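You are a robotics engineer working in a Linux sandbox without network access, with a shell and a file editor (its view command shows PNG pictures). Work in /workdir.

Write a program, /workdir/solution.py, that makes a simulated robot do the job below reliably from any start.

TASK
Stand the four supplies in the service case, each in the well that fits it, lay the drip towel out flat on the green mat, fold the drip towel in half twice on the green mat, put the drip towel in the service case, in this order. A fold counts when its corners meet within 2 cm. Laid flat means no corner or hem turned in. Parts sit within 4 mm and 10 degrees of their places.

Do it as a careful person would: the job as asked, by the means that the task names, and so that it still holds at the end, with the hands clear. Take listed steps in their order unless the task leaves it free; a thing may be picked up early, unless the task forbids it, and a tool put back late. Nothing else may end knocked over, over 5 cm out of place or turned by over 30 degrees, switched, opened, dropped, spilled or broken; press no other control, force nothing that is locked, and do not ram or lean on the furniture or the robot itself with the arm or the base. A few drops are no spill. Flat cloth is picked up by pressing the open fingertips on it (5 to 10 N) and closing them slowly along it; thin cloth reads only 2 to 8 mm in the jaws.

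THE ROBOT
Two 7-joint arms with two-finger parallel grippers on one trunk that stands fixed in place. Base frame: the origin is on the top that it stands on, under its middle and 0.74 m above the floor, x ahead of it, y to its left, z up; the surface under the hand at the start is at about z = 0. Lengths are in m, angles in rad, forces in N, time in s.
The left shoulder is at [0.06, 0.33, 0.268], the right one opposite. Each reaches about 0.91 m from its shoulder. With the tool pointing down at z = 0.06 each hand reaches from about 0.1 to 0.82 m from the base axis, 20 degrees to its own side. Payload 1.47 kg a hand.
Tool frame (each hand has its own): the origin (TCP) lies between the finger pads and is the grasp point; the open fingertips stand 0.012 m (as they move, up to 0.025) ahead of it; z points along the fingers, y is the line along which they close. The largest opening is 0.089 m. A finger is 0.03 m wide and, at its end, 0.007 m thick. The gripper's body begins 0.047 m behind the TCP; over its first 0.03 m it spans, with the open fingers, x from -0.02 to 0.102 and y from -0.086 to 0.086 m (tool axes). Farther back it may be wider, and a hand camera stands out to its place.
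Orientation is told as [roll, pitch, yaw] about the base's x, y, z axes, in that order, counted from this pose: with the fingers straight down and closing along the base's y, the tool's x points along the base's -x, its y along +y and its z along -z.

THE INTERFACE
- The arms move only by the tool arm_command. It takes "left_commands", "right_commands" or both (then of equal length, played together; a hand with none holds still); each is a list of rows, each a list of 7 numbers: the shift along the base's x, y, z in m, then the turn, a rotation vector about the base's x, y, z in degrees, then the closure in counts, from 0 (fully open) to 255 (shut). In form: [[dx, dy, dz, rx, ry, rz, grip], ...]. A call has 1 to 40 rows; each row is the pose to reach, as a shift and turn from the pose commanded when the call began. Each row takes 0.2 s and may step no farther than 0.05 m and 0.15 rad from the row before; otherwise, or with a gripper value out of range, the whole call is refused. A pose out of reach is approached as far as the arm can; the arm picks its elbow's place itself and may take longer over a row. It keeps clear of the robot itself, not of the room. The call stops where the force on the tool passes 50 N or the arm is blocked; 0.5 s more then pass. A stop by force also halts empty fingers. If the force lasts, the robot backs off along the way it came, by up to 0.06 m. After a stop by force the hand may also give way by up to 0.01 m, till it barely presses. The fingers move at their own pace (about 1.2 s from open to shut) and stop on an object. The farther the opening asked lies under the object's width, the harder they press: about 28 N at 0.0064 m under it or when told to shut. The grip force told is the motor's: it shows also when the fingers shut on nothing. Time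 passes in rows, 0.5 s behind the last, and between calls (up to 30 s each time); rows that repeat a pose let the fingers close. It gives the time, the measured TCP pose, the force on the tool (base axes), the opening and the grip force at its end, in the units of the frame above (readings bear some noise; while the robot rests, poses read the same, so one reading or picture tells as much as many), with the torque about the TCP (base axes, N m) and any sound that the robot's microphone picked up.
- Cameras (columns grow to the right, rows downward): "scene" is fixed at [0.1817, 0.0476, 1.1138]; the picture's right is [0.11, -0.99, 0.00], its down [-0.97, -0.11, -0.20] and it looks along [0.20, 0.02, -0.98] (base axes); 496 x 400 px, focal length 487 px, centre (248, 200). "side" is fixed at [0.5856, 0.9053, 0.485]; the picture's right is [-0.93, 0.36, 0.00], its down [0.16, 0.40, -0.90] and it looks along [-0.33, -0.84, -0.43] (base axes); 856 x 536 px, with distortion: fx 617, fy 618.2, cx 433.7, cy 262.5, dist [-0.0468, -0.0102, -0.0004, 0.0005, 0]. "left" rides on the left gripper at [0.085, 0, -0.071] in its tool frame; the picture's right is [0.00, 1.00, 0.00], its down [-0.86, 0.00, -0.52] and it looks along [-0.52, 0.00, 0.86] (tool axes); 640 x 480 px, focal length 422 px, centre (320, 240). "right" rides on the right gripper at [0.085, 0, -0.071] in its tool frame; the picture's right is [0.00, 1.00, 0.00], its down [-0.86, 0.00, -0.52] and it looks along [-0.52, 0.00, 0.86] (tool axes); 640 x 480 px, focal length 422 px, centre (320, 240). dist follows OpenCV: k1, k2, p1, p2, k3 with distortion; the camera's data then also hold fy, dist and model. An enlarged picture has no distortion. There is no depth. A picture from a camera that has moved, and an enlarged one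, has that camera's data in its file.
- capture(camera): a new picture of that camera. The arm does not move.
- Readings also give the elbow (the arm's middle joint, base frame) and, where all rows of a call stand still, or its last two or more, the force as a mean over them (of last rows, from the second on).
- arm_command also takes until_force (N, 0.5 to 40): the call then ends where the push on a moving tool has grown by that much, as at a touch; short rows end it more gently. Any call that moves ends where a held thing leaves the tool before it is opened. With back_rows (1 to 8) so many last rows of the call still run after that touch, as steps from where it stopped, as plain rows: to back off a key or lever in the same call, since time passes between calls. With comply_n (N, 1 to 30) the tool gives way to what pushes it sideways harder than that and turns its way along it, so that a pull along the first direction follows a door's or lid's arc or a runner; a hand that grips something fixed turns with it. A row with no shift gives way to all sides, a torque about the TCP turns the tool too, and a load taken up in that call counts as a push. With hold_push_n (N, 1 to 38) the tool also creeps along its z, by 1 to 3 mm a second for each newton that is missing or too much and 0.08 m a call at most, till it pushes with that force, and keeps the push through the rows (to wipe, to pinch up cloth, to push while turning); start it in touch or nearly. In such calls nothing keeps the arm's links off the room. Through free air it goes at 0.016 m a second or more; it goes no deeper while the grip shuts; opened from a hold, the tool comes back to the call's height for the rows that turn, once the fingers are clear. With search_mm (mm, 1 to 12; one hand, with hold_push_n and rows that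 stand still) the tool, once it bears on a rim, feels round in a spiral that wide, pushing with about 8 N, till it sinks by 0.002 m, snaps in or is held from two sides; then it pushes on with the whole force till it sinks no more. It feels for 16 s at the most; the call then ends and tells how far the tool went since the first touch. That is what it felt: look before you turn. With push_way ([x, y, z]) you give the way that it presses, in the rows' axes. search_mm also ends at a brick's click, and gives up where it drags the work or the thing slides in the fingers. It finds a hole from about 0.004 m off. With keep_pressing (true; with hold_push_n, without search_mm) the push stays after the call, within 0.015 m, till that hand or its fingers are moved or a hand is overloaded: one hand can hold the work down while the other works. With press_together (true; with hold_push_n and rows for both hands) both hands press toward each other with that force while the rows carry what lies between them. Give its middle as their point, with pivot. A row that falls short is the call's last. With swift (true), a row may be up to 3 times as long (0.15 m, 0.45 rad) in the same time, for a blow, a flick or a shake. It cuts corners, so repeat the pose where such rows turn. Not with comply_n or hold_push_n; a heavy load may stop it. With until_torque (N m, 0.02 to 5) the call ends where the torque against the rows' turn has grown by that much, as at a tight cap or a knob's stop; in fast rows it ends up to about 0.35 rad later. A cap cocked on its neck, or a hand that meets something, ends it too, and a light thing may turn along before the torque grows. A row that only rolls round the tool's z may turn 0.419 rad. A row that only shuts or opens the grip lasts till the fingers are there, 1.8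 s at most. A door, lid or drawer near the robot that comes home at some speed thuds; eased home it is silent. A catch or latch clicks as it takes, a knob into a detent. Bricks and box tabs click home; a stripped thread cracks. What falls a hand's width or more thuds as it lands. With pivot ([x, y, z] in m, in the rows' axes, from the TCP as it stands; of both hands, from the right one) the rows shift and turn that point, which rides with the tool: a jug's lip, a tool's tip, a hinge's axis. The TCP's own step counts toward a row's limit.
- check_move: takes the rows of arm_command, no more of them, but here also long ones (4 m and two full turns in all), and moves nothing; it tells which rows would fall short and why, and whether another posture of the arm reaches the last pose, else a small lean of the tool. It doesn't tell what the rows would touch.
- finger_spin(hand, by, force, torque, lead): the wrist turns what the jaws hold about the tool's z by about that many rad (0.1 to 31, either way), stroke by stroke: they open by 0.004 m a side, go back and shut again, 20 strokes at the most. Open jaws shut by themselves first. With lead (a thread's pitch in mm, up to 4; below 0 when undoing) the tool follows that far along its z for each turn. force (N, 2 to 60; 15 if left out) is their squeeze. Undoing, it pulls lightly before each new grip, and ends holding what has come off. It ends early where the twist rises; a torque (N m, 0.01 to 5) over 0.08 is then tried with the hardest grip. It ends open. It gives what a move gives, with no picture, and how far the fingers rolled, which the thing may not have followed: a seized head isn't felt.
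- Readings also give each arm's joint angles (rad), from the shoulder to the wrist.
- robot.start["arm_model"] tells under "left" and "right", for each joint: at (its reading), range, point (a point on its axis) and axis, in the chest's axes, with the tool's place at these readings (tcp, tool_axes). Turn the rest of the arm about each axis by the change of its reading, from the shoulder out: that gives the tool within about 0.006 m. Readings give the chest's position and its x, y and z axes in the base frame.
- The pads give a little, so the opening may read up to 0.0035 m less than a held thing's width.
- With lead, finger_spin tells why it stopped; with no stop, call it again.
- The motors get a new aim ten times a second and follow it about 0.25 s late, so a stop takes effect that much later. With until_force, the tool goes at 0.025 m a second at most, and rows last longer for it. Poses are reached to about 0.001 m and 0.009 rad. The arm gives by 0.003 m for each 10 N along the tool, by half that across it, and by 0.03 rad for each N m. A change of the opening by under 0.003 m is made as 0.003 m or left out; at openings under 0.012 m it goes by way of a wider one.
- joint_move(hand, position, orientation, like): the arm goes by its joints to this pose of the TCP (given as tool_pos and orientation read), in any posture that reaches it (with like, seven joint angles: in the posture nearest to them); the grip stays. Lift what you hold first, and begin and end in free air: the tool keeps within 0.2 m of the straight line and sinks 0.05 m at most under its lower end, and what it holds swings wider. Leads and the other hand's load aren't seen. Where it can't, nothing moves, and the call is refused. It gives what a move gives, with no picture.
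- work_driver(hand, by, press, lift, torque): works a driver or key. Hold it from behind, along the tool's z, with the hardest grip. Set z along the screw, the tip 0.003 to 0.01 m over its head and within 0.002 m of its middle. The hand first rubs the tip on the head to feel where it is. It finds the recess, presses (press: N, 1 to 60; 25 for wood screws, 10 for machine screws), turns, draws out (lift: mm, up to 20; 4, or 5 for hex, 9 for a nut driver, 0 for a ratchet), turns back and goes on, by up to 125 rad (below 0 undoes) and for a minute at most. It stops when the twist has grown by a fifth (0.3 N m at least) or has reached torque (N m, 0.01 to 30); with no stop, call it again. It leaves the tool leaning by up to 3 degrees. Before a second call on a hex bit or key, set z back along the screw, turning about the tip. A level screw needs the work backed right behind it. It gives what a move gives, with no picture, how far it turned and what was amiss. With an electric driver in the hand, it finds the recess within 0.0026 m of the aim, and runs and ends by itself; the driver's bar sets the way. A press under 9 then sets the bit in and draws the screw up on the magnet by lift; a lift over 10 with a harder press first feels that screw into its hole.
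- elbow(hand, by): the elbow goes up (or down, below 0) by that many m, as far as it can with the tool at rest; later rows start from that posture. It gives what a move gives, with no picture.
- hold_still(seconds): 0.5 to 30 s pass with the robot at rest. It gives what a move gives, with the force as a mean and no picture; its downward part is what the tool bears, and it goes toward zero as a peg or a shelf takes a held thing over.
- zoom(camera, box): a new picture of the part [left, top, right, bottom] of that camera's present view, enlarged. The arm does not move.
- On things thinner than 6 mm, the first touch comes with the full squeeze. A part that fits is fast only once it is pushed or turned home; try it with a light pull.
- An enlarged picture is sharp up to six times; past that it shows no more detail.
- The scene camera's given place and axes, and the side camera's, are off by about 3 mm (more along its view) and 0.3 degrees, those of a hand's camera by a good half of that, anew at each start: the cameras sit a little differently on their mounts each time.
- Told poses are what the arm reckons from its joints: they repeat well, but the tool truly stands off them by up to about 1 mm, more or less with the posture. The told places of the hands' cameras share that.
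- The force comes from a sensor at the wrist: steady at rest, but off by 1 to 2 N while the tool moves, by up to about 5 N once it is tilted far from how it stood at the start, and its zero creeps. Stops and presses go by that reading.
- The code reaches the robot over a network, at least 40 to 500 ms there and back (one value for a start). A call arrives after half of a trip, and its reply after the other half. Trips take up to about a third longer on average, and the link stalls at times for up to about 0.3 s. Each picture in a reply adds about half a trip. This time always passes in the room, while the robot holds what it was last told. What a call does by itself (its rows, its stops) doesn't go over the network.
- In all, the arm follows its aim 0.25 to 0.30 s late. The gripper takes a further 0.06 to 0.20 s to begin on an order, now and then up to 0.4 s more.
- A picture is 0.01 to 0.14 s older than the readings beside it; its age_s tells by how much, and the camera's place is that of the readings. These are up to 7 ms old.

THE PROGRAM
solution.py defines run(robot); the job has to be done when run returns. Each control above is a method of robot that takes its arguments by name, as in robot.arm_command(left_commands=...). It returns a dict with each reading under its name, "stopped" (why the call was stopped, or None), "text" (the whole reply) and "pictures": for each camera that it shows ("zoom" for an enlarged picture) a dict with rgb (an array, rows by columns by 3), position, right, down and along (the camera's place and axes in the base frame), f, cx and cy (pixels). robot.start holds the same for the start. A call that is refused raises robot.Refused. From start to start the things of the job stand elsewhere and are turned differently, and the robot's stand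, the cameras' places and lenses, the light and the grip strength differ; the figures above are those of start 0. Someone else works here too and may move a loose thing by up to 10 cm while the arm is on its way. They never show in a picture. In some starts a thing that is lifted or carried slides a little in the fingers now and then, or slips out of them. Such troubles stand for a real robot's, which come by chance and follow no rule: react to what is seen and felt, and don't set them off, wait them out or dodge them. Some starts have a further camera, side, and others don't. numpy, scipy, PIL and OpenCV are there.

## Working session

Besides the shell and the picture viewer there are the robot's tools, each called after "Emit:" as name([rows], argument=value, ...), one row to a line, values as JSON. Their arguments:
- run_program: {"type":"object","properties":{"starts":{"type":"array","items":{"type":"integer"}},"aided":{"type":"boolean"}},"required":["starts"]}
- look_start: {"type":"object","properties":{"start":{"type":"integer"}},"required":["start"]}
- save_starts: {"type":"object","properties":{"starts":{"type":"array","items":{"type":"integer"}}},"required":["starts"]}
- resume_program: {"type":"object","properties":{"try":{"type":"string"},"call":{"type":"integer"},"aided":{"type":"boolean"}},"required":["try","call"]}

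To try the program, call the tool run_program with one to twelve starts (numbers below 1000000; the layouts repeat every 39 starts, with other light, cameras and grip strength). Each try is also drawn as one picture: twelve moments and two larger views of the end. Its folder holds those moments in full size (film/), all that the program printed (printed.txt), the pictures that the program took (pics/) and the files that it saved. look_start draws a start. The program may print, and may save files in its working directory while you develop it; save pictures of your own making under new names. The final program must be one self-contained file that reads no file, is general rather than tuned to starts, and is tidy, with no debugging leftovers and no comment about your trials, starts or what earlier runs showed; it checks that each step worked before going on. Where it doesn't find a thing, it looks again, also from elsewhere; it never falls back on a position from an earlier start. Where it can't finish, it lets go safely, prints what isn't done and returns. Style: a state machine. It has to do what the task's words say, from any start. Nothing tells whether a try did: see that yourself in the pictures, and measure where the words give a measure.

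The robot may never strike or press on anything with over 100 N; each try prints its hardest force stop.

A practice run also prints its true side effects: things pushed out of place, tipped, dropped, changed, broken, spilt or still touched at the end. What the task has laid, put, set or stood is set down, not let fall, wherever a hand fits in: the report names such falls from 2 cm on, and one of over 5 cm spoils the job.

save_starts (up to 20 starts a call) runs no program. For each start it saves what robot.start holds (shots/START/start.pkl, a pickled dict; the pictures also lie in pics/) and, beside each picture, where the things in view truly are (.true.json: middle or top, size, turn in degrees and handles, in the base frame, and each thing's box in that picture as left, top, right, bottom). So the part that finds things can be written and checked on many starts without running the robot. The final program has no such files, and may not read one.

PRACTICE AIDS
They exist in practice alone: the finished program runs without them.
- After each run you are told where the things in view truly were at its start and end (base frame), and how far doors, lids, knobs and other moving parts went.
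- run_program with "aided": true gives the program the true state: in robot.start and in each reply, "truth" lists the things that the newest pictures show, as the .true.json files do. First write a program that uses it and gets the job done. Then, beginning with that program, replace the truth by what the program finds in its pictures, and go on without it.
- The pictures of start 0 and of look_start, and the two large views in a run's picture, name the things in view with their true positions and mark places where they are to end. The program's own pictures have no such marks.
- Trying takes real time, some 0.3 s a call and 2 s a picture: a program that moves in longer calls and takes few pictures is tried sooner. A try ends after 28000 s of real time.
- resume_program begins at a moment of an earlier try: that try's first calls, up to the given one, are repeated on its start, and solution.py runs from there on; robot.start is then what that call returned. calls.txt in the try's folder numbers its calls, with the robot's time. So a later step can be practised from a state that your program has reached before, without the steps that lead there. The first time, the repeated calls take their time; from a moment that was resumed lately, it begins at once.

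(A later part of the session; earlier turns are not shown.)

```bash
cd /workdir && sed -n 420,510p src/g_towel.py; cat src/c_body.py
```

```text
                          -1.6 * remote, height=0.035) for left in (0.0, -0.02, 0.02))
        dbg('act fold', pinches.values())
        self.carry(plan, pinches)

    def fold_again(self, shape):
        """Lifts the doubled towel by its middle line and lays it down in four layers.

        The hand on the first fold raises a ridge in both layers; the other hand closes on that ridge.
        The wrists lead as it is laid, since a sharp bend at the fingers would shift the layers.
        """
        body, angle = self.body, shape.outline.box.angle
        near = shape.middle_pinch(perp(along(angle)), 1, 0.012, 0.034)._replace(slack=-0.002)
        far = shape.middle_pinch(perp(along(angle)), -1, 0.028, 0.05)._replace(slack=-0.002, rake=0.17)

        def lays(lead):
            for left, sense in itertools.product((0.0, 0.06, -0.06, 0.03, 0.09), (1, -1)):
                yield self.plan_lay([near, far], self.mat.angle - angle + sense * np.pi / 2, TOWEL / 2, (0.035, left),
                                    height=0.04, lead=lead)

        plan, pinches = handiest((handiest(lays(lead), 5.5) for lead in (0.7, 0.5)), 10.0)
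        dbg('act fold2', pinches.values())
        first, second = sorted(HANDS, key=lambda hand: pinches[hand].point[0])
        body.enter(plan)
        self.pinch_up(plan, {first: pinches[first]})
        if not self.holds_all_layers(first):
            body.run(plan.leg(1, 2, [first]), 0.025)
            self.pinch_up(plan, {first: pinches[first]})
        for lift, opening, press in ((0.0, 0.05, {}), (0.025, 0.05, {}), (0.0, 0.044, {"hold_push_n": 4.0})):
            if lift:
                body.haul({first: [body.pose(first).raised(lift)]}, 0.025)
            body.grip([second], closure(opening))
            body.haul(plan.leg(1, 2, [second]), 0.025)
            dbg('ridge', [second])
            body.grip([second], *[closure(opening)] * 3 * len(press), SHUT, **press)
            dbg('pinched', [second])
            if self.holds_all_layers(second):
                break
        self.check_hold(HANDS)
        self.bring(plan)
        self.let_go(plan)

    def holds_all_layers(self, hand):
        return DOUBLE_LOOP[0] < self.body.opening(hand) < DOUBLE_LOOP[1]

    def stow(self, shape, tray, inset):
        """Takes the folded towel by its last fold and tows it in over a wall of the compartment."""
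        body, inward = self.body, along(shape.outline.box.angle)
        pinch = Pinch(shape.middle_pinch(perp(inward), 1, inset, 0.0).point, inward, inset + 0.014)
        ways = sorted((along(tray.angle + quarter * np.pi / 2) for quarter in (0, 2, -1)),
                      key=lambda way: -way @ along(self.mat.angle + 1.8))
        self.step_aside("right")
        aside, tilt = at(-inward * pinch.opening / 2, 0), turn(-0.1 * at(perp(inward), 0))
        paths = [[Pose(pose.p + aside, tilt @ pose.R) for pose in path[:2]] + path[2:] for way in ways[:2] for path in
                 self.carry_paths({"left": pinch}, tow(pinch.point, -inward, tray, way), 1.0, (0, 0.5, 1))["left"]]
        walls = body.obstacles.pop("case")
        plan = body.plan({"left": paths}, bias=0.3)
        body.obstacles["case"] = walls
        dbg('act stow', [pinch])
        body.enter(plan)
        body.grips["left"] = closure(pinch.opening)
        self.touch_down(plan.leg(1, 2))
        self.scoop(pinch)
        dbg('pinched', ['left'])
        if self.holds_all_layers("left"):
            body.haul(plan.leg(2, 3), 0.025)
        if not self.holds_all_layers("left"):
            raise Setback("the fingers did not catch all layers cleanly")
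        body.haul(plan.leg(3, -2), 0.03)
        self.let_go(plan)

    def scoop(self, pinch):
        """Closes the left hand on a folded edge; it follows its fingers, so the one on the cloth pins all layers."""
        body = self.body
        openings = [pinch.opening] * 4 + list(np.linspace(pinch.opening, 0.014, 7)) + [0.0] * 3
        rows = [body.pose("left").shifted(at(pinch.way * (pinch.opening - opening) / 2, 0)) for opening in openings]
        body.command({"left": rows[:1] + rows}, [closure(opening) for opening in openings], hold_push_n=6.0)

    def lies_in(self, tray):
        """Looks down on the compartment, and tells if the towel lies folded within its walls."""
        aim = at(tray.centre, 0)
        self.body.go_to("left", [camera_pose(aim + vec(ahead, 0, 0.42), aim, vec(x, y))
                                 for ahead in (0.03, 0.09) for y in (-1, 1) for x in (0, -0.5, 0.5)])
        self.body.grip(["left"], 0)
        view = self.body.picture("left")
        outline, whole = self.outline([view])
        dbg('lies in', whole, tray.beyond(outline.points).max(), outline.box.size, outline.area / TOWEL ** 2, sharpest_line(view, outline))
        return (whole and tray.beyond(outline.points).max() < 0.009 and outline.fills(FOLDED_SIZE, 0.012, 0.0125, 0.0105)
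                and sharpest_line(view, outline) < HEM_LINE)


# ---------------------------------------------------------------- moving

FULL_OPENING = 0.0887
SHUT = 255
ARRIVED = 0.012                   # a hand this near its aim has arrived
DETOUR = 1.5                      # cost of a posture that cannot be reached directly
POSTURE_DRIFT = 0.2               # the joints may stray this far from the rehearsed posture
HARMLESS = ("left the tool", "passed its limit")      # stops that held cloth may bring about
WORK_WIDTH = 0.66                 # the work reaches this far to either side of the mat's middle
CAMERA_MOUNT = vec(0.085, 0.0, -0.071)
CAMERA_PITCH = 0.544              # a hand camera looks this far off the tool's z


def closure(opening):
    return int(round(np.clip(SHUT * (1 - opening / FULL_OPENING), 0, SHUT)))


def finger_reach(opening):
    """How far the fingertips stand ahead of the tool's origin; they move on an arc."""
    return np.sqrt(0.055 ** 2 - (opening / 2 - 0.0088) ** 2) - 0.03


def camera_pose(eye, target, top):
    """Tool pose that puts the hand camera at `eye`, aimed at `target`, its top toward `top`."""
    ahead = unit(target - eye)
    right = unit(np.cross(ahead, at(top, 0.0)))
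    R = np.column_stack([np.cross(right, ahead), right, ahead]) @ turn(vec(0, CAMERA_PITCH, 0))
    return Pose(eye - R @ CAMERA_MOUNT, R)


class Route(NamedTuple):
    """A rehearsed path of one hand, with the posture to begin it in."""
    cost: float
    path: list
    posture: np.ndarray
    balls: np.ndarray
    choice: int


class Plan(NamedTuple):
    """The hands' paths, and the postures by which each free hand gets to the first waypoint."""
    cost: float
    paths: dict
    entries: list

    def leg(self, first, last, hands=HANDS):
        return {hand: path[first:last] for hand, path in self.paths.items() if hand in hands}


NO_PLAN = Plan(UNFIT, {}, [])


def handiest(options, enough=7.0):
    """Of options that each begin with a plan, the first that is cheap enough, or else the cheapest."""
    tried = []
    for option in options:
        tried.append(option)
        if option[0].cost < enough:
            break
    return min(tried, key=lambda option: option[0].cost)


class Body:
    """The robot's two arms: plans postures, moves, and checks that it arrived."""

    def __init__(self, robot):
        self.robot = robot
        self.readings = robot.start
        self.arms = {hand: Arm(hand, robot.start) for hand in HANDS}
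        self.grips = {hand: closure(self.opening(hand)) for hand in HANDS}
        self.mounts = {hand: np.zeros(6) for hand in HANDS}
        self.obstacles = {}

    def pose(self, hand):
        R = Rotation.from_euler("xyz", self.readings[hand + "_orientation"]).as_matrix()
        return Pose(np.array(self.readings[hand + "_tool_pos"]), R @ FINGERS_DOWN)

    def joints(self, hand):
        return np.array(self.readings[hand + "_joint angles"])

    def opening(self, hand):
        return self.readings[hand + "_width"]

    def force(self, hand):
        return np.array(self.readings[hand + "_wrist_force"])

    def balls(self, hand):
        return self.arms[hand].balls(self.joints(hand)[None])[0]

    def pictures(self, hands):
        """What the hands' cameras show once the arms have come to rest."""
        self.readings = self.robot.hold_still(seconds=0.5)
        views = [View(self.robot.capture(camera=hand)["pictures"][hand]).remounted(self.mounts[hand]) for hand in hands]
        for hand, view in zip(hands, views):
            view.mask_fingers(self.pose(hand), self.opening(hand))
        return views

    def picture(self, hand):
        return self.pictures([hand])[0]

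    def keep_near(self, centre):
        """Keeps the arms out of the room to either side of the work, where other things stand."""
        for arm in self.arms.values():
            ends = sorted(centre[1] + arm.side * vec(WORK_WIDTH, 2.0))
            arm.keep_out = [(vec(-1, ends[0], -1), vec(x, ends[1], z)) for x, z in ((0.21, 0.265), (1.0, 0.09))]

    def crowding(self, balls):
        """Cost of a hand's passing near the known obstacles."""
        if not self.obstacles:
            return 0.0
        things = np.vstack(list(self.obstacles.values()))
        spans = np.linalg.norm(balls[:, :len(HAND_BALLS), None] - things[:, :3], axis=-1)
        return 2 * penalty((spans - HAND_BALLS[:, 3:] - things[:, 3]).min(), 0.025)

    def routes(self, hand, rows, path, choice, stay):
        """The best few ways for one hand to run the rows."""
        arm, now = self.arms[hand], self.joints(hand)
        q = now[None] if stay else arm.postures(rows[0], now)
        q = q[arm.strain(q, arm.balls(q)) < UNFIT] if len(q) else q
        if not len(q):
            return []
        cost, balls = arm.rehearse(q, rows)
        alike = np.abs(q[:, None] - q).max(2) < POSTURE_DRIFT
        cost += 0.5 * np.minimum((alike * cost).max(1) - cost, 5) + self.crowding(balls[np.argmin(cost)])
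        if not stay:
            direct = arm.transit(now, q, None)
            cost += np.where(direct < UNFIT, direct, DETOUR + 0.15 * np.abs(q - now).sum(1))
        return [Route(cost[i], path, q[i], balls[i], choice) for i in np.argsort(cost)[:6]
                if cost[i] < UNFIT]

    def plan(self, choices, held=(), bias=0.0):
        """Picks one of the paths offered to each hand, each `bias` dearer than the one before."""
        offered = {(hand, i): path for hand in choices for i, path in enumerate(choices[hand])}
        rows = subdivide(offered, 0.06, 0.2)
        found = {hand: [] for hand in choices}
        for (hand, i), path in offered.items():
            found[hand] += self.routes(hand, rows[hand, i], path, i, hand in held)
        teams = []
        for routes in itertools.product(*found.values()):
            other = routes[1].balls if len(routes) == 2 else self.balls(OTHER[next(iter(found))])
            cost = sum(route.cost + bias * route.choice for route in routes)
            teams.append((cost + 2 * penalty(gap_between(routes[0].balls, other).min(), 0.04), routes))
        tried = []
        for cost, routes in sorted(teams, key=lambda team: team[0]):
            postures = np.concatenate([route.posture for route in routes])
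            if cost < UNFIT and len(tried) < 6 and all(np.abs(postures - t).max() > 0.5 for t in tried):
                tried.append(postures)
                entries = self.entries({h: r for h, r in zip(found, routes) if h not in held})
                if entries is not None:
                    return Plan(cost, {h: r.path for h, r in zip(found, routes)}, entries)
        return NO_PLAN

    def entries(self, routes):
        """The best order and postures in which the hands get to their routes; None if there is none."""
        best_cost, best = UNFIT, None
        for order in itertools.permutations(routes):
            places, total, entries = {hand: self.balls(hand) for hand in HANDS}, 0.0, []
            for hand in order:
                cost, stops = self.arms[hand].passage(self.joints(hand), routes[hand].posture, places[OTHER[hand]])
                places[hand], total = routes[hand].balls[0], total + cost
                entries.append((hand, stops))
            if total < best_cost:
                best_cost, best = total, entries
        return best

    def enter(self, plan):
        """Brings the hands through free air to where their paths begin."""
        if plan is NO_PLAN:
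            raise Setback("no posture reaches the place")
        dbg('enter', round(plan.cost, 2), [(h, len(s)) for h, s in plan.entries])
        for hand, stops in plan.entries:
            for stop in stops[:-1]:
                p, R, _, _ = self.arms[hand].forward(stop[None])
                self.swing(hand, Pose(p[0], R[0]), stop)
            self.swing(hand, plan.paths[hand][0], stops[-1])

    def swing(self, hand, pose, posture):
        """Goes by the joints; where the robot finds no way, to a place nearby and straight on from there."""
        away = unit(at(pose.p - self.pose(OTHER[hand]).p, 0))
        for near in (pose, pose.shifted(0.07 * away + 0.05 * UP)):
            orientation = Rotation.from_matrix(near.R @ FINGERS_DOWN).as_euler("xyz")
            try:
                self.readings = self.robot.joint_move(
                    hand=hand, position=near.p.tolist(), orientation=orientation.tolist(), like=posture.tolist())
            except self.robot.Refused:
                continue
            return self.expect({hand: pose}) if near is pose else self.run({hand: [pose]})
        raise Setback(f"the {hand} arm cannot go there")

    def go_to(self, hand, poses):
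        """Goes through free air to the first of the poses that is handy."""
        choices = {hand: [[pose] for pose in poses]}
        try:
            self.enter(self.plan(choices, bias=0.3))
        except Setback:
            self.unfold(hand)
            self.enter(self.plan(choices, bias=0.3))

    def unfold(self, hand):
        """Goes straight up and out to where the arm has room to change its posture."""
        pose, shoulder = self.pose(hand), self.arms[hand].shoulder
        ahead = shoulder[:2] + 0.42 * unit(unit(pose.p[:2] - shoulder[:2]) + vec(1, 0))
        self.move({hand: [pose.at_height(max(pose.p[2], 0.2)), Pose(at(ahead, 0.27), pose.R)]})

    def command(self, rows, closures=None, **options):
        """Sends each hand's poses after the first, with the closures if given; tells why it stopped."""
        commands = {}
        for hand, (origin, *poses) in rows.items():
            grips = closures or [self.grips[hand]] * len(poses)
            commands[hand + "_commands"] = [
                (pose.p - origin.p).tolist() + np.degrees(rotvec_between(origin.R, pose.R)).tolist() + [grip]
                for pose, grip in zip(poses, grips)]
            self.grips[hand] = grips[-1]
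        try:
            self.readings = self.robot.arm_command(**commands, **options)
        except self.robot.Refused as refusal:
            raise Setback(f"the robot refused a move: {refusal}") from refusal
        return self.readings["stopped"]

    def move(self, paths, step=0.045, **options):
        """Runs the hands together through their waypoints; tells why it stopped, if it did."""
        rows = subdivide({hand: [self.pose(hand)] + paths[hand] for hand in paths}, step)
        for first in range(0, len(next(iter(rows.values()))) - 1, 40):
            stopped = self.command({hand: rows[hand][first:first + 41] for hand in rows}, **options)
            if stopped:
                return stopped
        return None

    def haul(self, paths, step=0.045):
        """Like run, but goes on after a slip or a passing jolt, so that the cloth is still laid down."""
        rows = subdivide({hand: [self.pose(hand)] + paths[hand] for hand in paths}, step)
        for _ in range(3):
            stopped = self.move({hand: rows[hand][1:] for hand in rows}, step + 0.004)
            if not any(word in (stopped or "") for word in HARMLESS) or max(norm(self.force(hand)) for hand in HANDS) > 10:
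                break
            done = np.argmin(sum(np.array([norm(row.p - self.pose(hand).p) for row in rows[hand][:-1]])
                                 for hand in rows))
            rows = {hand: rows[hand][done:] for hand in rows}
        self.expect({hand: path[-1] for hand, path in paths.items()})

    def expect(self, poses, tolerance=ARRIVED):
        for hand, pose in poses.items():
            if norm(self.pose(hand).p - pose.p) > tolerance:
                raise Setback(f"the {hand} hand did not arrive")

    def run(self, paths, step=0.045, tolerance=ARRIVED):
        """Like move, but the hands have to arrive."""
        self.move(paths, step)
        self.expect({hand: path[-1] for hand, path in paths.items()}, tolerance)

    def grip(self, hands, *closures, **options):
        """Works the fingers through the closures, a row each, while the hands stand still."""
        return self.command({hand: [self.pose(hand)] * (len(closures) + 1) for hand in hands}, closures, **options)
```

```bash
cd /workdir; cat dev/exp22.py; cat dev/harness.py; cat mk.sh
```

```text
def experiment(spy,S):
    LAST['S']=S%39; LAST['cams']=spy.start['pictures']; log('cams',list(LAST['cams']))
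    job=Job(spy); w=job.towel; old=w.bring; b=job.body
    def bring(plan):
        if SPY.tag not in('foldagain',): return old(plan)
        mid=lambda:np.mean([b.pose(h).p for h in plan.paths],0)
        side_zoom('za',mid()-0.02*UP,0.1); corners('  st a')
        b.haul(plan.leg(2,-6)); dbg('hung',list(plan.paths)); side_zoom('zb',mid()-0.09*UP,0.13); corners('  st b')
        b.haul(plan.leg(-6,-2),0.03); side_zoom('zc',at(mid(),0.02)+vec(0.04,0,0),0.11); corners('  st c')
    w.bring=bring
    oldsurvey=job.supplies.survey
    def survey(*a): oldsurvey(*a); sup_truth(job)
    job.supplies.survey=survey
    oldstates=job.states
    def states():
        d=oldstates()
        if time.time()-spy.t0>2300: d[State.FLATTEN]=(None,None,0)
        return d
    job.states=states
    job.run()

# ================= dev harness
import re, os, json, time, traceback, pickle
np.set_printoptions(precision=3,suppress=True,linewidth=200)
def log(*a):
    with open('log.txt','a') as f: print(*a,file=f)
def jd(o): return o.tolist() if hasattr(o,'tolist') else str(o)
class Spy:
    def __init__(s,robot):
        s.r=robot; s.start=robot.start; s.Refused=robot.Refused; s.n=0; s.k=0; s.truth=robot.start.get('truth'); s.last=robot.start; s.tag='pic'; s.t0=time.time()
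    def __getattr__(s,name):
        f=getattr(s.r,name)
        def call(**kw):
            s.k+=1
            try: r=f(**kw)
            except s.Refused as e:
                log(f'  #{s.k} {name} REFUSED',str(e)[:300]); raise
            if r.get('truth') is not None and r.get('pictures'): s.truth=r['truth']
            if 'left_tool_pos' in r:
                s.last=r
                hs=[h for h in HANDS if h+'_commands' in kw or kw.get('hand')==h] or HANDS
                extra=[l[:160] for l in r['text'].split('\n') if l and not l.startswith(('left_','right_','chest','time','stopped','left joints','right joints'))]
                opt={k:v for k,v in kw.items() if k not in('left_commands','right_commands','hand','position','orientation','like')}
                nr=len(kw.get(hs[0]+'_commands',[]))
                dq=f" dq={np.abs(np.array(kw['like'])-r[hs[0]+'_joint angles']).max():.2f}" if 'like' in kw else ''
                log(f"  #{s.k} [{r['time_s']:.1f}/{time.time()-s.t0:.0f}] {name[:5]}{nr or ''} {opt or ''}{dq}",*[f"| {h[0]} {np.array(r[h+'_tool_pos'])} {np.round(r[h+'_orientation'],2)} F={np.round(r[h+'_wrist_force'],1)} w={r[h+'_width']} g={r[h+'_grip_force']} q={np.round(r[h+'_joint angles'],1)}" for h in hs],('STOP '+r['stopped'][:120]) if r['stopped'] else '',extra or '')
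            for c,pic in (r.get('pictures') or {}).items():
                s.n+=1; nm=f'x{s.n:03d}_{s.tag}_{kw.get("camera",c)[0]}'+('z' if c=='zoom' else '')
                cv2.imwrite(nm+'.png',pic['rgb'][...,::-1])
                json.dump({k:v for k,v in pic.items() if k!='rgb'}|{'truth':r.get('truth'),'read':{k:v for k,v in s.last.items() if k.startswith(('left_','right_','time'))}},open(nm+'.json','w'),default=jd)
                log(f'  #{s.k} {nm}')
            return r
        return call
    def T(s,name):
        c=[t for t in (s.truth or []) if t['name']==name]
        return c[0] if c else None
    def snap(s,tag,cam):
        old=s.tag; s.tag=tag
        try: s.capture(camera=cam)
        except Exception as e: pass
        s.tag=old
SPY=None; SNAPS={}
LAST={'n':0}; HOOKS={}
def dbg(tag,*a):
    if tag=='survey': LAST['survey']=a[0]; return
    if tag in HOOKS: return HOOKS[tag](*a)
    a=[(f"<{x.pose.p} y{heading(x.pose.R[:,0]):.2f} s{x.score:.2f}>" if x.pose else '<none>') if isinstance(x,Thing) else x for x in a]
    if tag.startswith('act'):
        LAST['n']+=1; log(tag,[np.round(p.point,3).tolist() for p in a[0]])
        try: draw_outline(LAST['survey'],LAST['w'].outline(LAST['survey'])[0],f"o{LAST['n']:02d}{tag[4:]}.png",a[0],LAST['w'].mat)
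        except Exception as e: log('draw failed',e)
        return
    if tag in('letgo','hung') : log(tag,[SPY.last[h+'_width'] for h in a[0]])
    else: log(tag,*a)
    for cam in SNAPS.get(tag,()):
        for c in (a[0] if cam=='hands' else [cam]): SPY.snap(tag.replace(' ',''),c)
def draw_outline(survey,o,name,pinches=(),mat=None):
    P=map_points(0.003); acc=np.zeros(MAP_SHAPE+(3,),np.float32); w=np.zeros(MAP_SHAPE,np.float32)
    for v in survey:
        k=v.sees(P); acc+=v.sample(v.rgb,P)*k[...,None]; w+=k
    im=np.ascontiguousarray((acc/np.maximum(w,1)[...,None]).astype(np.uint8)[...,::-1])
    px=lambda p:tuple(int(round(x)) for x in ((np.array(p)[:2]-MAP_CORNER)/MAP_CELL)[::-1])
    if o is not None:
        for p in o.points[::2]: cv2.circle(im,px(p),0,(0,0,0),1)
        for c in o.tips(): cv2.circle(im,px(c),3,(255,255,255),1)
    for p in pinches or ():
        cv2.line(im,px(p.point-0.022*p.way),px(p.point+0.022*p.way),(0,0,255),3)
    t=SPY.T('drip towel') if SPY else None
    for c in (t or {}).get('own_corners',[]): cv2.circle(im,px(c),4,(255,0,0),2)
    cy=px(vec(0,(mat.centre[1] if mat else 0)-0.1))[0]
    im=im[60:450,max(cy-270,0):cy+250][::-1,::-1].copy()
    if t: cv2.putText(im,f"{t.get('lies_open')}",(5,380),0,0.8,(0,0,255),2)
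    cv2.imwrite(name,im)
def run(robot):
    global SPY
    SPY=Spy(robot); S=int(re.search(r'start(\d+)',os.getcwd()).group(1))
    if 'arm_model' not in SPY.start:
        st=robot.hold_still(seconds=0.5); st['arm_model']=pickle.load(open(f'/workdir/shots/{S}/start.pkl','rb'))['arm_model']; SPY.start=st
    try: experiment(SPY,S)
    except Exception: log(traceback.format_exc())
    log('END')

def corners(tag):
    t=SPY.T('drip towel')
    if not t: return log(tag,'none')
    C=np.array(t['own_corners']); log(tag,t['lies_open'],'top',t['top_z'],'z',[int(round(z*1000)) for z in C[:,2]],'d',[int(round(1000*norm((C[i]-C[j])[:2]))) for i,j in ((0,1),(1,2),(2,3),(3,0),(0,2),(1,3))],(C[:,:2]*1000).astype(int).tolist())
    return t
def true0(S,name):
    import glob
    return [t for f in sorted(glob.glob(f'/workdir/shots/{S%39}/pics/000_*.true.json'))[::-1] for t in json.load(open(f))['things'] if t['name']==name]
def true_case(S):
    t=[t for t in true0(S,'service case') if 'centre' in t][0]
    return Square(np.array(t['centre'][:2]),np.radians(t['yaw']),vec(.204,.256))
def true_tray(S):
    c=true_case(S)
    return Square(c.place(0,0.024),c.angle,vec(.196,.199))

def next_variant(S):
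    import fcntl
    with open('/workdir/dev/variants.json','r+') as f:
        fcntl.flock(f,fcntl.LOCK_EX); d=json.load(f); k=str(S) if str(S) in d else 'any'
        v=d[k].pop(0) if len(d[k])>1 else d[k][0]
        f.seek(0); f.truncate(); json.dump(d,f)
    return v
def side_zoom(tag,point,r=0.11):
    cams=LAST.get('cams') or pickle.load(open(f"/workdir/shots/{LAST['S']}/start.pkl",'rb'))['pictures']
    c='side' if 'side' in cams else 'scene'; v=View(cams[c]); u=v.project(point); k=v.focal*r/norm(point-v.eye); H,W=v.rgb.shape[:2]
    old=SPY.tag; SPY.tag=tag
    try: SPY.zoom(camera=c,box=[int(max(0,u[0]-k*1.3)),int(max(0,u[1]-k)),int(min(W,u[0]+k*1.3)),int(min(H,u[1]+k))])
    except Exception as e: log('zoom failed',e)
    SPY.tag=old
def restore(spy,S,run):
    """Body and TowelWork as they were in an earlier run."""
    b=Body(spy); w=TowelWork(b); LAST['w']=w; LAST['S']=S; b.obstacles['case']=true_case(S).wall_balls(0.03)
    txt=open(f'/workdir/runs/{run}_start{S}/log.txt').read()
    x=np.array([float(t) for t in re.search(r'calib \[([^\]]*)\]',txt).group(1).split()])
    b.mounts=dict(zip(HANDS,x[5:].reshape(2,6))); w.mat=Square(x[:2],x[2],x[3:5])
    return b,w

def spread_of(t):
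    C=np.array(t['own_corners'])[:,:2]; d=sorted(norm(C[i]-C[j]) for i in range(4) for j in range(i)); return d
def on_state(name,job):
    SPY.tag={'ORIENT':'cal','SURVEY':'survey','STAND':'stand','INSPECT':'watch' if job.folds is None else 'fold'}.get(name,name.lower().replace('_',''))
    LAST['w']=job.towel; LAST['job']=job; log('STATE',name)
def on_inspected(job):
    t=corners('towel'); o=job.shape.outline; log('area %.3f'%(o.area/TOWEL**2),o.box.size,'off %.3f'%job.towel.mat.beyond(o.points).max())
    if t and t['lies_open']<0.6:
        log('uv',(o.box.local(np.array(t['own_corners'])[:,:2])*1000).round().astype(int).tolist())
def sup_truth(job):
    c=SPY.T('service case')
    if not c or 'centre' not in c: return log('no case truth')
    sq=Square(np.array(c['centre'][:2]),np.radians(c['yaw']),CASE_SIZE); C=upright(at(sq.place(*-CASE_MIDDLE),0),sq.angle); out=[]
    for s in SUPPLIES:
        t=SPY.T(s.name)
        out.append(f"{s.name.split()[-1]} "+(f"{1000*norm(s.well(C).p[:2]-t['centre'][:2]):.1f}/{1000*t['foot_top_z'][0]:.0f}/{t['tilt']}" if t else '?'))
    log('SUPPLIES',*out,'case',c['centre'][:2],c['yaw'])
    return Square(sq.place(0,0.024),sq.angle,COMPARTMENT_SIZE)
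def on_confirmed(job):
    t=corners('stowed'); tray=sup_truth(job)
    if t and tray: log('in tray',(tray.local(np.array(t['own_corners'])[:,:2])*1000).round().astype(int).tolist(),(tray.local(np.array(t['corners'])[:,:2])*1000).round().astype(int).tolist())
HOOKS.update(state=on_state,inspected=on_inspected,confirmed=on_confirmed)
#!/bin/bash
# mk.sh EXP : dev build;  mk.sh : final build
cd /workdir
if [ -n "$1" ]; then cat src/[a-z]_*.py dev/harness.py dev/$1.py > solution.py
else cat src/[a-z]_*.py | grep -v '^\s*dbg(' > solution.py; fi
cat src/[a-z]_*.py dev/harness.py > dev/core.py
python3 -m py_compile solution.py && wc -l solution.py
```

```bash
cd /workdir && for s in 965774 153782 533249 66124 932505; do echo "== $s"; cat runs/045_start$s/rp.txt | head -90; cat runs/045_start$s/printed.txt | head -30; done 2>&1 | cut -c1-170
```

```text
== 965774
149: 0.233 [150. 241.] g[42. 35. 39. 57.] d54 off218 -> None
169: 0.546 [314. 253.] g[78. 52. 64. 14.] d60 off-47 -> None
188: 0.678 [308. 282.] g[57. 61. 57.  5.] d54 off-9 -> None
214: 0.909 [320. 312.] g[10.  2. 82.  6.] d60 off-9 -> None
239: 0.983 [316. 321.] g[ 7.  3. 11.  6.] d11 off-13 -> 0
257: 0.497 [160. 315.] g[3. 6. 3. 6.] d6 off-25 -> 1
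279: 0.258 [163. 167.] g[ 7.  6. 10.  9.] d7 off-34 -> 2
297: CASE [164. 167.] g[ 5.  4. 12.  4.] d9 L48.7
301: CASE [163. 168.] g[ 4.  5. 11.  4.] d9 L48.5
305: 0.257 [160. 164.] g[5. 4. 9. 3.] d8 off195 -> None
310: CASE [164. 166.] g[ 5.  4. 12.  4.] d9 L51.7
326: 0.376 [188. 269.] g[25.  7. 51. 62.] d52 off-19 -> None
344: 0.700 [321. 276.] g[59. 66. 10.  6.] d53 off-2 -> None
368: 0.868 [314. 309.] g[22. 78.  8.  7.] d58 off-28 -> None
392: 0.983 [318. 315.] g[ 9.  7. 15.  3.] d13 off-15 -> 0
409: 0.501 [160. 320.] g[6. 5. 7. 6.] d6 off-21 -> 1
429: 0.283 [186. 172.] g[34. 15. 12. 20.] d28 off-14 -> None
446: 0.420 [410. 160.] g[87. 87. 31. 25.] d68 off12 -> None
463: 0.426 [393. 152.] g[77. 55. 43.  2.] d56 off13 -> None
481: 0.962 [313. 318.] g[ 2. 13.  2. 24.] d22 off-11 -> None
503: 0.948 [315. 318.] g[ 8.  2. 65.  4.] d45 off-7 -> None
525: 0.958 [318. 316.] g[ 9.  1. 25.  3.] d23 off-16 -> None
546: 0.959 [313. 318.] g[ 6.  4.  2. 10.] d13 off-9 -> None
568: 0.977 [315. 316.] g[ 2. 22.  3.  7.] d16 off1 -> None
590: 0.979 [319. 318.] g[15.  1. 10.  3.] d14 off-18 -> 0
612: 0.990 [319. 316.] g[ 3. 12.  1.  8.] d8 off-13 -> 0
629: 0.502 [160. 320.] g[4. 5. 5. 6.] d5 off-21 -> 1
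654: 0.257 [168. 161.] g[8. 7. 9. 9.] d6 off-34 -> 2
676: CASE [165. 167.] g[ 7. 10.  3.  5.] d7 L10.4
680: 0.261 [162. 166.] g[ 4. 11.  8.  3.] d8 off199 -> None
684: CASE [162. 167.] g[ 7. 10.  3.  4.] d7 L9.7
701: 0.278 [270. 151.] g[63. 48. 47. 38.] d51 off-33 -> None
717: 0.301 [288. 156.] g[43. 59. 43. 31.] d42 off-54 -> None
734: 0.463 [307. 167.] g[ 6. 27. 28.  2.] d29 off-45 -> None
752: 0.463 [311. 168.] g[ 4. 26. 35. 10.] d27 off-43 -> None
769: 0.659 [263. 310.] g[34. 76. 76.  4.] d57 off-36 -> None
791: 0.974 [314. 315.] g[ 6. 23.  3. 11.] d17 off-10 -> None
813: 0.935 [314. 316.] g[17.  2. 65.  3.] d47 off5 -> None
836: 0.746 [311. 271.] g[22.  2. 17. 21.] d29 off-5 -> None
857: 0.942 [317. 316.] g[15.  2. 60.  3.] d43 off5 -> None
879: 0.986 [316. 316.] g[ 4. 13.  7.  8.] d11 off-27 -> 0
895: 0.498 [159. 318.] g[4. 5. 4. 5.] d5 off-22 -> 1
919: 0.289 [182. 189.] g[ 2. 24. 28. 25.] d24 off-11 -> None
935: 0.322 [249. 181.] g[43. 55. 48. 25.] d41 off-29 -> None
951: 0.458 [394. 189.] g[101.  95.  38.  28.] d76 off2 -> None
969: 0.861 [298. 316.] g[ 2. 38.  8. 25.] d29 off0 -> None
990: 0.974 [319. 314.] g[ 4.  3. 28.  2.] d19 off-18 -> None
1006: 0.969 [314. 315.] g[ 6. 11. 26.  3.] d19 off-13 -> None
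1029: 0.858 [288. 318.] g[30.  6. 30.  3.] d24 off-25 -> None
1050: 0.976 [318. 316.] g[ 4. 19.  2. 12.] d13 off-8 -> None
1072: 0.904 [315. 317.] g[26.  2. 54.  4.] d49 off6 -> None
1093: 0.984 [315. 323.] g[ 4. 23.  3. 16.] d16 off-7 -> None
1115: 0.974 [319. 315.] g[24.  2. 28.  4.] d20 off-28 -> None
1136: 0.969 [315. 323.] g[ 3. 22.  3. 20.] d16 off-9 -> None
1157: 0.951 [315. 315.] g[24.  1. 47.  3.] d34 off-12 -> None
1179: 0.970 [309. 318.] g[ 2. 18.  5. 11.] d12 off-6 -> None
1200: 0.959 [316. 315.] g[24.  1. 49.  3.] d34 off-19 -> None
1221: 0.979 [318. 322.] g[ 4. 21.  2. 15.] d18 off-6 -> None
1243: 0.883 [291. 314.] g[ 4. 11.  8.  9.] d19 off-25 -> None
1264: 0.965 [320. 318.] g[22.  2. 15.  1.] d20 off-22 -> None
1286: 0.986 [318. 315.] g[ 3. 11.  3.  9.] d9 off-22 -> 0
1302: 0.501 [159. 320.] g[6. 6. 6. 4.] d5 off-18 -> 1
1321: 0.274 [180. 180.] g[32. 27.  9. 17.] d28 off-9 -> None
1337: 0.352 [293. 167.] g[57. 61. 44. 55.] d46 off-34 -> None
1354: 0.503 [316. 168.] g[ 3.  9. 25.  5.] d21 off-21 -> None
1371: 0.502 [168. 320.] g[ 5. 10.  9. 20.] d18 off-13 -> None
Setback in FLATTEN: the towel is not in the fingers.
Not done: lay the towel flat; fold it once; fold it again; put it in the case.
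== 153782
163: 0.265 [244. 153.] g[26. 57.  8. 34.] d77 off236 -> None
181: 0.426 [329. 182.] g[27. 70. 68. 55.] d52 off34 -> None
203: 0.386 [162. 264.] g[10. 13. 16. 20.] d29 off1 -> None
221: 0.498 [290. 276.] g[ 80.   6.  12. 114.] d83 off48 -> None
244: 0.960 [318. 315.] g[ 8.  5. 54.  5.] d38 off-6 -> None
267: 0.833 [273. 325.] g[ 4. 29.  3. 18.] d21 off-15 -> None
290: 0.992 [316. 317.] g[11.  3.  9.  3.] d8 off-1 -> 0
307: 0.495 [157. 317.] g[ 5. 11.  4.  3.] d8 off-18 -> 1
329: 0.262 [168. 168.] g[10. 12. 12.  2.] d9 off-31 -> None
347: 0.264 [171. 170.] g[18. 14. 11. 17.] d14 off-24 -> None
364: 0.512 [327. 172.] g[ 8.  8. 24. 26.] d22 off-20 -> None
389: 0.442 [403. 162.] g[22. 68. 32. 90.] d64 off15 -> None
412: 0.823 [314. 283.] g[18. 20. 12.  7.] d25 off-21 -> None
435: 0.892 [317. 310.] g[34.  8.  3.  4.] d38 off-6 -> None
457: 0.975 [315. 315.] g[ 4.  5. 11.  4.] d10 off-13 -> 0
474: 0.498 [159. 318.] g[5. 5. 6. 4.] d5 off-15 -> 1
495: 0.257 [164. 164.] g[ 7.  6. 11.  4.] d9 off-34 -> 2
513: 0.261 [166. 171.] g[17. 14. 12. 10.] d15 off-40 -> None
531: 0.355 [403. 151.] g[67. 33. 80. 41.] d68 off4 -> None
548: 0.358 [164. 340.] g[ 2. 61. 31. 80.] d61 off-5 -> None
564: 0.556 [366. 214.] g[42. 93.  4. 64.] d75 off-29 -> None
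584: 0.553 [306. 234.] g[27. 35. 63. 27.] d52 off-41 -> None
602: 0.757 [315. 265.] g[ 8.  7. 29.  9.] d30 off-33 -> None
611: 0.752 [316. 263.] g[ 7.  7. 28.  9.] d31 off-33 -> None
634: 0.938 [315. 314.] g[28.  5.  2. 10.] d20 off-10 -> None
660: 0.947 [314. 316.] g[24.  2. 12.  5.] d17 off-21 -> None
681: 0.918 [314. 318.] g[48.  5.  1. 11.] d39 off20 -> None
703: 0.712 [329. 247.] g[12. 42.  1. 19.] d31 off-35 -> None
726: 0.743 [311. 279.] g[19. 57.  2.  5.] d51 off-22 -> None
747: 0.935 [313. 315.] g[13.  2. 19.  5.] d22 off-2 -> None
769: 0.955 [313. 313.] g[ 5. 15.  8.  6.] d16 off-20 -> None
792: 0.942 [315. 317.] g[ 4.  7.  5. 31.] d22 off-9 -> None
814: 0.959 [314. 311.] g[ 2.  4. 17.  4.] d13 off-7 -> None
836: 0.945 [313. 314.] g[ 3.  3.  5. 21.] d14 off11 -> None
857: 0.934 [314. 312.] g[ 5.  4. 26.  2.] d19 off53 -> None
880: 0.957 [316. 313.] g[ 6.  3. 21.  4.] d16 off2 -> None
902: 0.968 [315. 316.] g[10.  3.  5. 21.] d16 off-9 -> None
925: 0.866 [301. 312.] g[ 6. 16. 16. 13.] d22 off5 -> None
947: 0.949 [314. 316.] g[13.  8.  4.  2.] d13 off-10 -> None
970: 0.942 [315. 314.] g[ 5.  5. 16.  5.] d17 off-1 -> None
992: 0.848 [313. 320.] g[17. 14. 30. 24.] d42 off11 -> None
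1014: 0.817 [304. 291.] g[ 3. 51.  8.  2.] d41 off12 -> None
1035: 0.969 [319. 313.] g[ 5.  2.  6. 10.] d13 off-22 -> 0
1051: 0.500 [168. 330.] g[16. 10. 16. 22.] d19 off-9 -> None
1073: 0.557 [264. 309.] g[123.   5.   4.  90.] d93 off5 -> None
1090: 0.912 [314. 311.] g[12.  4. 37.  4.] d31 off-19 -> None
1109: 0.872 [281. 314.] g[ 5. 11.  5.  6.] d8 off-20 -> None
1131: 0.970 [317. 311.] g[ 5. 11.  4.  7.] d11 off-25 -> 0
1147: 0.493 [160. 315.] g[7. 6. 5. 7.] d6 off-18 -> 1
1167: 0.256 [165. 161.] g[5. 9. 9. 2.] d7 off-28 -> 2
1184: CASE [165. 173.] g[11. 13.  5.  4.] d11 L17.3
1188: CASE [165. 172.] g[11. 12.  5.  4.] d10 L19.4
1192: 0.258 [166. 162.] g[ 7. 10.  6.  4.] d7 off211 -> None
1196: CASE [166. 173.] g[13. 13.  6.  5.] d12 L17.0
1212: 0.328 [300. 145.] g[50. 23. 50. 21.] d41 off-42 -> None
1230: 0.437 [354. 163.] g[24. 74. 26. 25.] d60 off-35 -> None
1246: 0.426 [192. 320.] g[22. 51. 95. 10.] d71 off-0 -> None
1263: 0.688 [275. 306.] g[ 5. 86. 72. 11.] d61 off-4 -> None
1285: 0.760 [316. 268.] g[19.  6. 32. 12.] d31 off-7 -> None
1307: 0.930 [314. 313.] g[10.  8. 60.  3.] d43 off22 -> None
1329: 0.963 [314. 312.] g[ 2. 17.  4.  6.] d19 off-15 -> None
Setback in STOW: the fingers did not catch all layers cleanly.
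Setback in FLATTEN: the right hand did not arrive.
Setback in FLATTEN: the right arm cannot go there.
Not done: lay the towel flat; fold it once; fold it again; put it in the case.
== 533249
149: 0.250 [243. 157.] g[29. 53. 26. 37.] d78 off212 -> None
168: 0.501 [420. 170.] g[106.  79.  48.  14.] d77 off23 -> None
188: 0.714 [321. 237.] g[ 5. 18.  6. 13.] d18 off-44 -> None
212: 0.904 [287. 325.] g[ 4.  8.  5. 19.] d14 off-1 -> None
237: 0.989 [319. 318.] g[ 7.  2. 16.  4.] d18 off-11 -> None
261: 0.991 [318. 320.] g[ 4.  6.  2. 24.] d17 off1 -> None
285: 0.991 [319. 317.] g[ 5.  3. 15.  3.] d17 off-9 -> None
307: 0.998 [320. 319.] g[ 3.  4.  1. 23.] d16 off-14 -> None
330: 0.996 [319. 320.] g[ 7.  2. 16.  3.] d16 off-8 -> 0
347: 0.508 [161. 318.] g[5. 4. 5. 5.] d4 off-15 -> 1
376: 0.378 [173. 260.] g[17. 16. 32. 21.] d27 off-50 -> None
394: 0.345 [281. 180.] g[ 26.   6. 108.  14.] d76 off-16 -> None
412: 0.339 [266. 177.] g[12. 41. 30. 83.] d59 off-10 -> None
429: 0.241 [122. 305.] g[42. 16. 20. 47.] d43 off-15 -> None
447: 0.324 [208. 189.] g[36. 19. 30.  5.] d50 off-49 -> None
464: 0.261 [176. 214.] g[ 6. 78. 31.  8.] d58 off-49 -> None
481: 0.376 [355. 152.] g[63. 58. 65. 10.] d52 off-25 -> None
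504: 0.509 [276. 302.] g[ 17.   5. 133.  35.] d125 off19 -> None
526: 0.200 [142. 204.] g[10. 50. 27. 44.] d40 off-31 -> None
543: 0.407 [311. 195.] g[102.  42.  49.   7.] d77 off-32 -> None
559: 0.519 [345. 185.] g[46. 48. 34. 22.] d56 off-8 -> None
576: 0.857 [315. 293.] g[ 6.  5. 47. 37.] d38 off-30 -> None
599: 0.952 [315. 313.] g[18. 14.  6.  5.] d16 off-19 -> None
645: 0.949 [317. 313.] g[17.  9.  8.  3.] d17 off-22 -> None
668: 0.962 [319. 311.] g[ 6. 15. 17.  6.] d18 off-3 -> None
690: 0.942 [316. 313.] g[20. 10. 13.  4.] d16 off17 -> None
711: 0.954 [315. 314.] g[ 9. 21. 10.  9.] d15 off21 -> None
733: 0.958 [316. 317.] g[15. 17.  2.  8.] d16 off-8 -> None
757: 0.986 [318. 315.] g[15. 11. 14.  5.] d11 off-19 -> 0
773: 0.494 [160. 320.] g[ 6.  3. 24. 15.] d17 off-21 -> None
790: 0.455 [166. 302.] g[11. 13. 10. 30.] d26 off-22 -> None
811: 0.445 [201. 302.] g[39. 10. 40. 59.] d75 off-51 -> None
829: 0.399 [196. 275.] g[ 7. 14. 56. 36.] d85 off-24 -> None
845: 0.455 [346. 188.] g[42. 79. 15. 50.] d60 off-39 -> None
861: 0.522 [352. 187.] g[32. 93. 22. 22.] d73 off-35 -> None
884: 0.737 [311. 281.] g[46. 24. 14.  9.] d65 off-36 -> None
908: 0.976 [317. 321.] g[14.  1. 20.  5.] d14 off-10 -> None
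919: 0.974 [319. 318.] g[12.  1. 21.  5.] d14 off-9 -> None
929: 0.974 [318. 319.] g[12.  1. 20.  4.] d14 off-9 -> None
939: 0.974 [318. 319.] g[13.  2. 21.  5.] d15 off-10 -> None
949: 0.973 [318. 318.] g[12.  2. 21.  5.] d14 off-9 -> None
974: 0.987 [317. 315.] g[10.  9.  7.  7.] d8 off3 -> 0
990: 0.500 [162. 317.] g[ 7.  4. 11. 10.] d9 off-18 -> 1
1010: 0.262 [163. 168.] g[ 2. 11.  8.  8.] d8 off-35 -> 2
1032: CASE [168. 168.] g[5. 7. 6. 8.] d7 L2.1
Setback in FOLD_AGAIN: the towel is not in the fingers.
Setback in FLATTEN: the right arm cannot go there.
Setback in FLATTEN: the right arm cannot go there.
Setback in FLATTEN: the right arm cannot go there.
Setback in FLATTEN: the right arm cannot go there.
Done: the supplies stand in their wells and the folded towel lies in the case.
== 66124
148: 0.231 [217. 165.] g[26. 58. 27. 27.] d80 off187 -> None
166: 0.270 [220. 204.] g[ 2. 93. 32. 15.] d67 off-36 -> None
185: 0.440 [375. 161.] g[42. 49. 21. 70.] d51 off-50 -> None
203: 0.639 [326. 251.] g[ 22.   6. 105.  54.] d74 off-32 -> None
226: 0.965 [319. 312.] g[ 7.  4. 10.  4.] d15 off-12 -> None
249: 0.991 [318. 315.] g[4. 2. 7. 6.] d5 off-21 -> 0
266: 0.498 [159. 317.] g[3. 6. 4. 4.] d5 off-37 -> 1
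287: 0.259 [164. 164.] g[ 2. 10.  6.  5.] d7 off-32 -> 2
306: 0.264 [164. 172.] g[ 5.  6. 15. 17.] d15 off-35 -> None
324: 0.482 [321. 157.] g[ 5. 22. 11.  7.] d18 off-45 -> None
344: 0.526 [229. 309.] g[75.  5. 18. 70.] d81 off-32 -> None
369: 0.728 [315. 262.] g[27.  6. 52. 51.] d38 off5 -> None
392: 0.978 [317. 313.] g[ 4.  3. 10.  4.] d9 off-8 -> 0
409: 0.499 [162. 316.] g[6. 4. 7. 6.] d6 off-34 -> 1
430: 0.267 [175. 173.] g[ 7. 12. 26. 21.] d18 off-27 -> None
446: 0.265 [171. 172.] g[ 5. 10. 24. 18.] d17 off-14 -> None
463: 0.357 [190. 264.] g[ 8. 89. 38. 41.] d63 off-12 -> None
480: 0.330 [212. 216.] g[61. 12. 74.  5.] d55 off-3 -> None
497: 0.491 [317. 157.] g[5. 6. 4. 4.] d8 off-17 -> None
514: 0.478 [159. 318.] g[ 9. 18.  7.  3.] d17 off-36 -> None
536: 0.480 [165. 321.] g[33. 17.  6.  8.] d25 off-15 -> None
554: 0.435 [365. 165.] g[64. 47.  3. 53.] d58 off-19 -> None
571: 0.426 [387. 152.] g[49.  2. 56. 57.] d44 off5 -> None
587: 0.463 [192. 359.] g[87. 30. 51. 70.] d61 off-6 -> None
604: 0.567 [379. 218.] g[68. 95. 36. 57.] d67 off-0 -> None
620: 0.834 [313. 314.] g[  6.   3. 115.   6.] d85 off23 -> None
642: 0.993 [318. 316.] g[ 3.  8.  4. 15.] d10 off-26 -> 0
659: 0.502 [160. 318.] g[ 4.  4. 11.  6.] d8 off-33 -> 1
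679: 0.261 [165. 166.] g[2. 9. 9. 7.] d6 off-30 -> 2
701: CASE [182. 171.] g[ 9. 20. 24. 11.] d22 L6.5
706: 0.279 [182. 167.] g[10. 18. 22.  9.] d20 off205 -> None
710: CASE [183. 170.] g[11. 16. 22. 13.] d21 L10.0
718: none
723: 0.160 [183.  94.] g[ 5.  4. 22.  9.] d20 off136 -> None
729: 0.275 [182. 165.] g[10. 19. 21.  9.] d19 off203 -> None
749: 0.401 [158. 283.] g[ 8. 13. 11. 45.] d32 off-22 -> None
766: 0.425 [217. 259.] g[70. 20. 16. 56.] d67 off-61 -> None
783: 0.350 [177. 272.] g[ 4. 92. 23. 16.] d66 off-37 -> None
800: 0.492 [321. 160.] g[ 6. 12. 19.  6.] d17 off-25 -> None
823: 0.979 [317. 314.] g[ 5.  6. 30.  6.] d21 off-12 -> None
846: 0.965 [313. 324.] g[10.  2.  3.  9.] d13 off18 -> None
867: 0.981 [316. 317.] g[6. 7. 5. 6.] d14 off-19 -> 0
884: 0.498 [159. 319.] g[ 7. 13.  8.  4.] d10 off-34 -> 1
904: 0.259 [166. 160.] g[7. 7. 7. 6.] d6 off-33 -> 2
926: CASE [164. 169.] g[7. 7. 4. 8.] d6 L2.2
Setback in STOW: the fingers did not catch all layers cleanly.
Setback in FLATTEN: the towel is not in the fingers.
Setback in FLATTEN: the left arm cannot go there.
Setback in INSPECT: the towel is not in view.
Done: the supplies stand in their wells and the folded towel lies in the case.
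== 932505
148: 0.227 [238. 146.] g[17. 57. 18. 45.] d43 off158 -> None
167: 0.672 [349. 239.] g[41.  3. 61. 60.] d49 off-19 -> None
192: 0.969 [314. 316.] g[ 8.  2. 10.  2.] d10 off1 -> 0
210: 0.499 [161. 319.] g[ 6.  5. 10.  4.] d9 off-36 -> 1
234: 0.263 [166. 172.] g[ 3. 16.  7.  7.] d14 off-28 -> None
251: 0.255 [169. 161.] g[17.  7. 11. 12.] d12 off-29 -> None
269: 0.360 [164. 317.] g[72. 34. 41. 69.] d50 off-56 -> None
287: 0.489 [224. 325.] g[72. 19. 12. 96.] d73 off-45 -> None
304: 0.509 [253. 265.] g[ 5. 88. 79. 22.] d62 off6 -> None
344: 0.989 [318. 317.] g[ 7.  7.  2. 13.] d8 off4 -> 0
361: 0.500 [160. 318.] g[ 7.  4. 11.  8.] d8 off-35 -> 1
382: 0.257 [164. 166.] g[ 2. 13.  5.  5.] d10 off-31 -> 2
400: CASE [164. 167.] g[7. 4. 5. 3.] d5 L1.9
404: CASE [163. 168.] g[7. 4. 5. 3.] d6 L2.0
Done: the supplies stand in their wells and the folded towel lies in the case.
```

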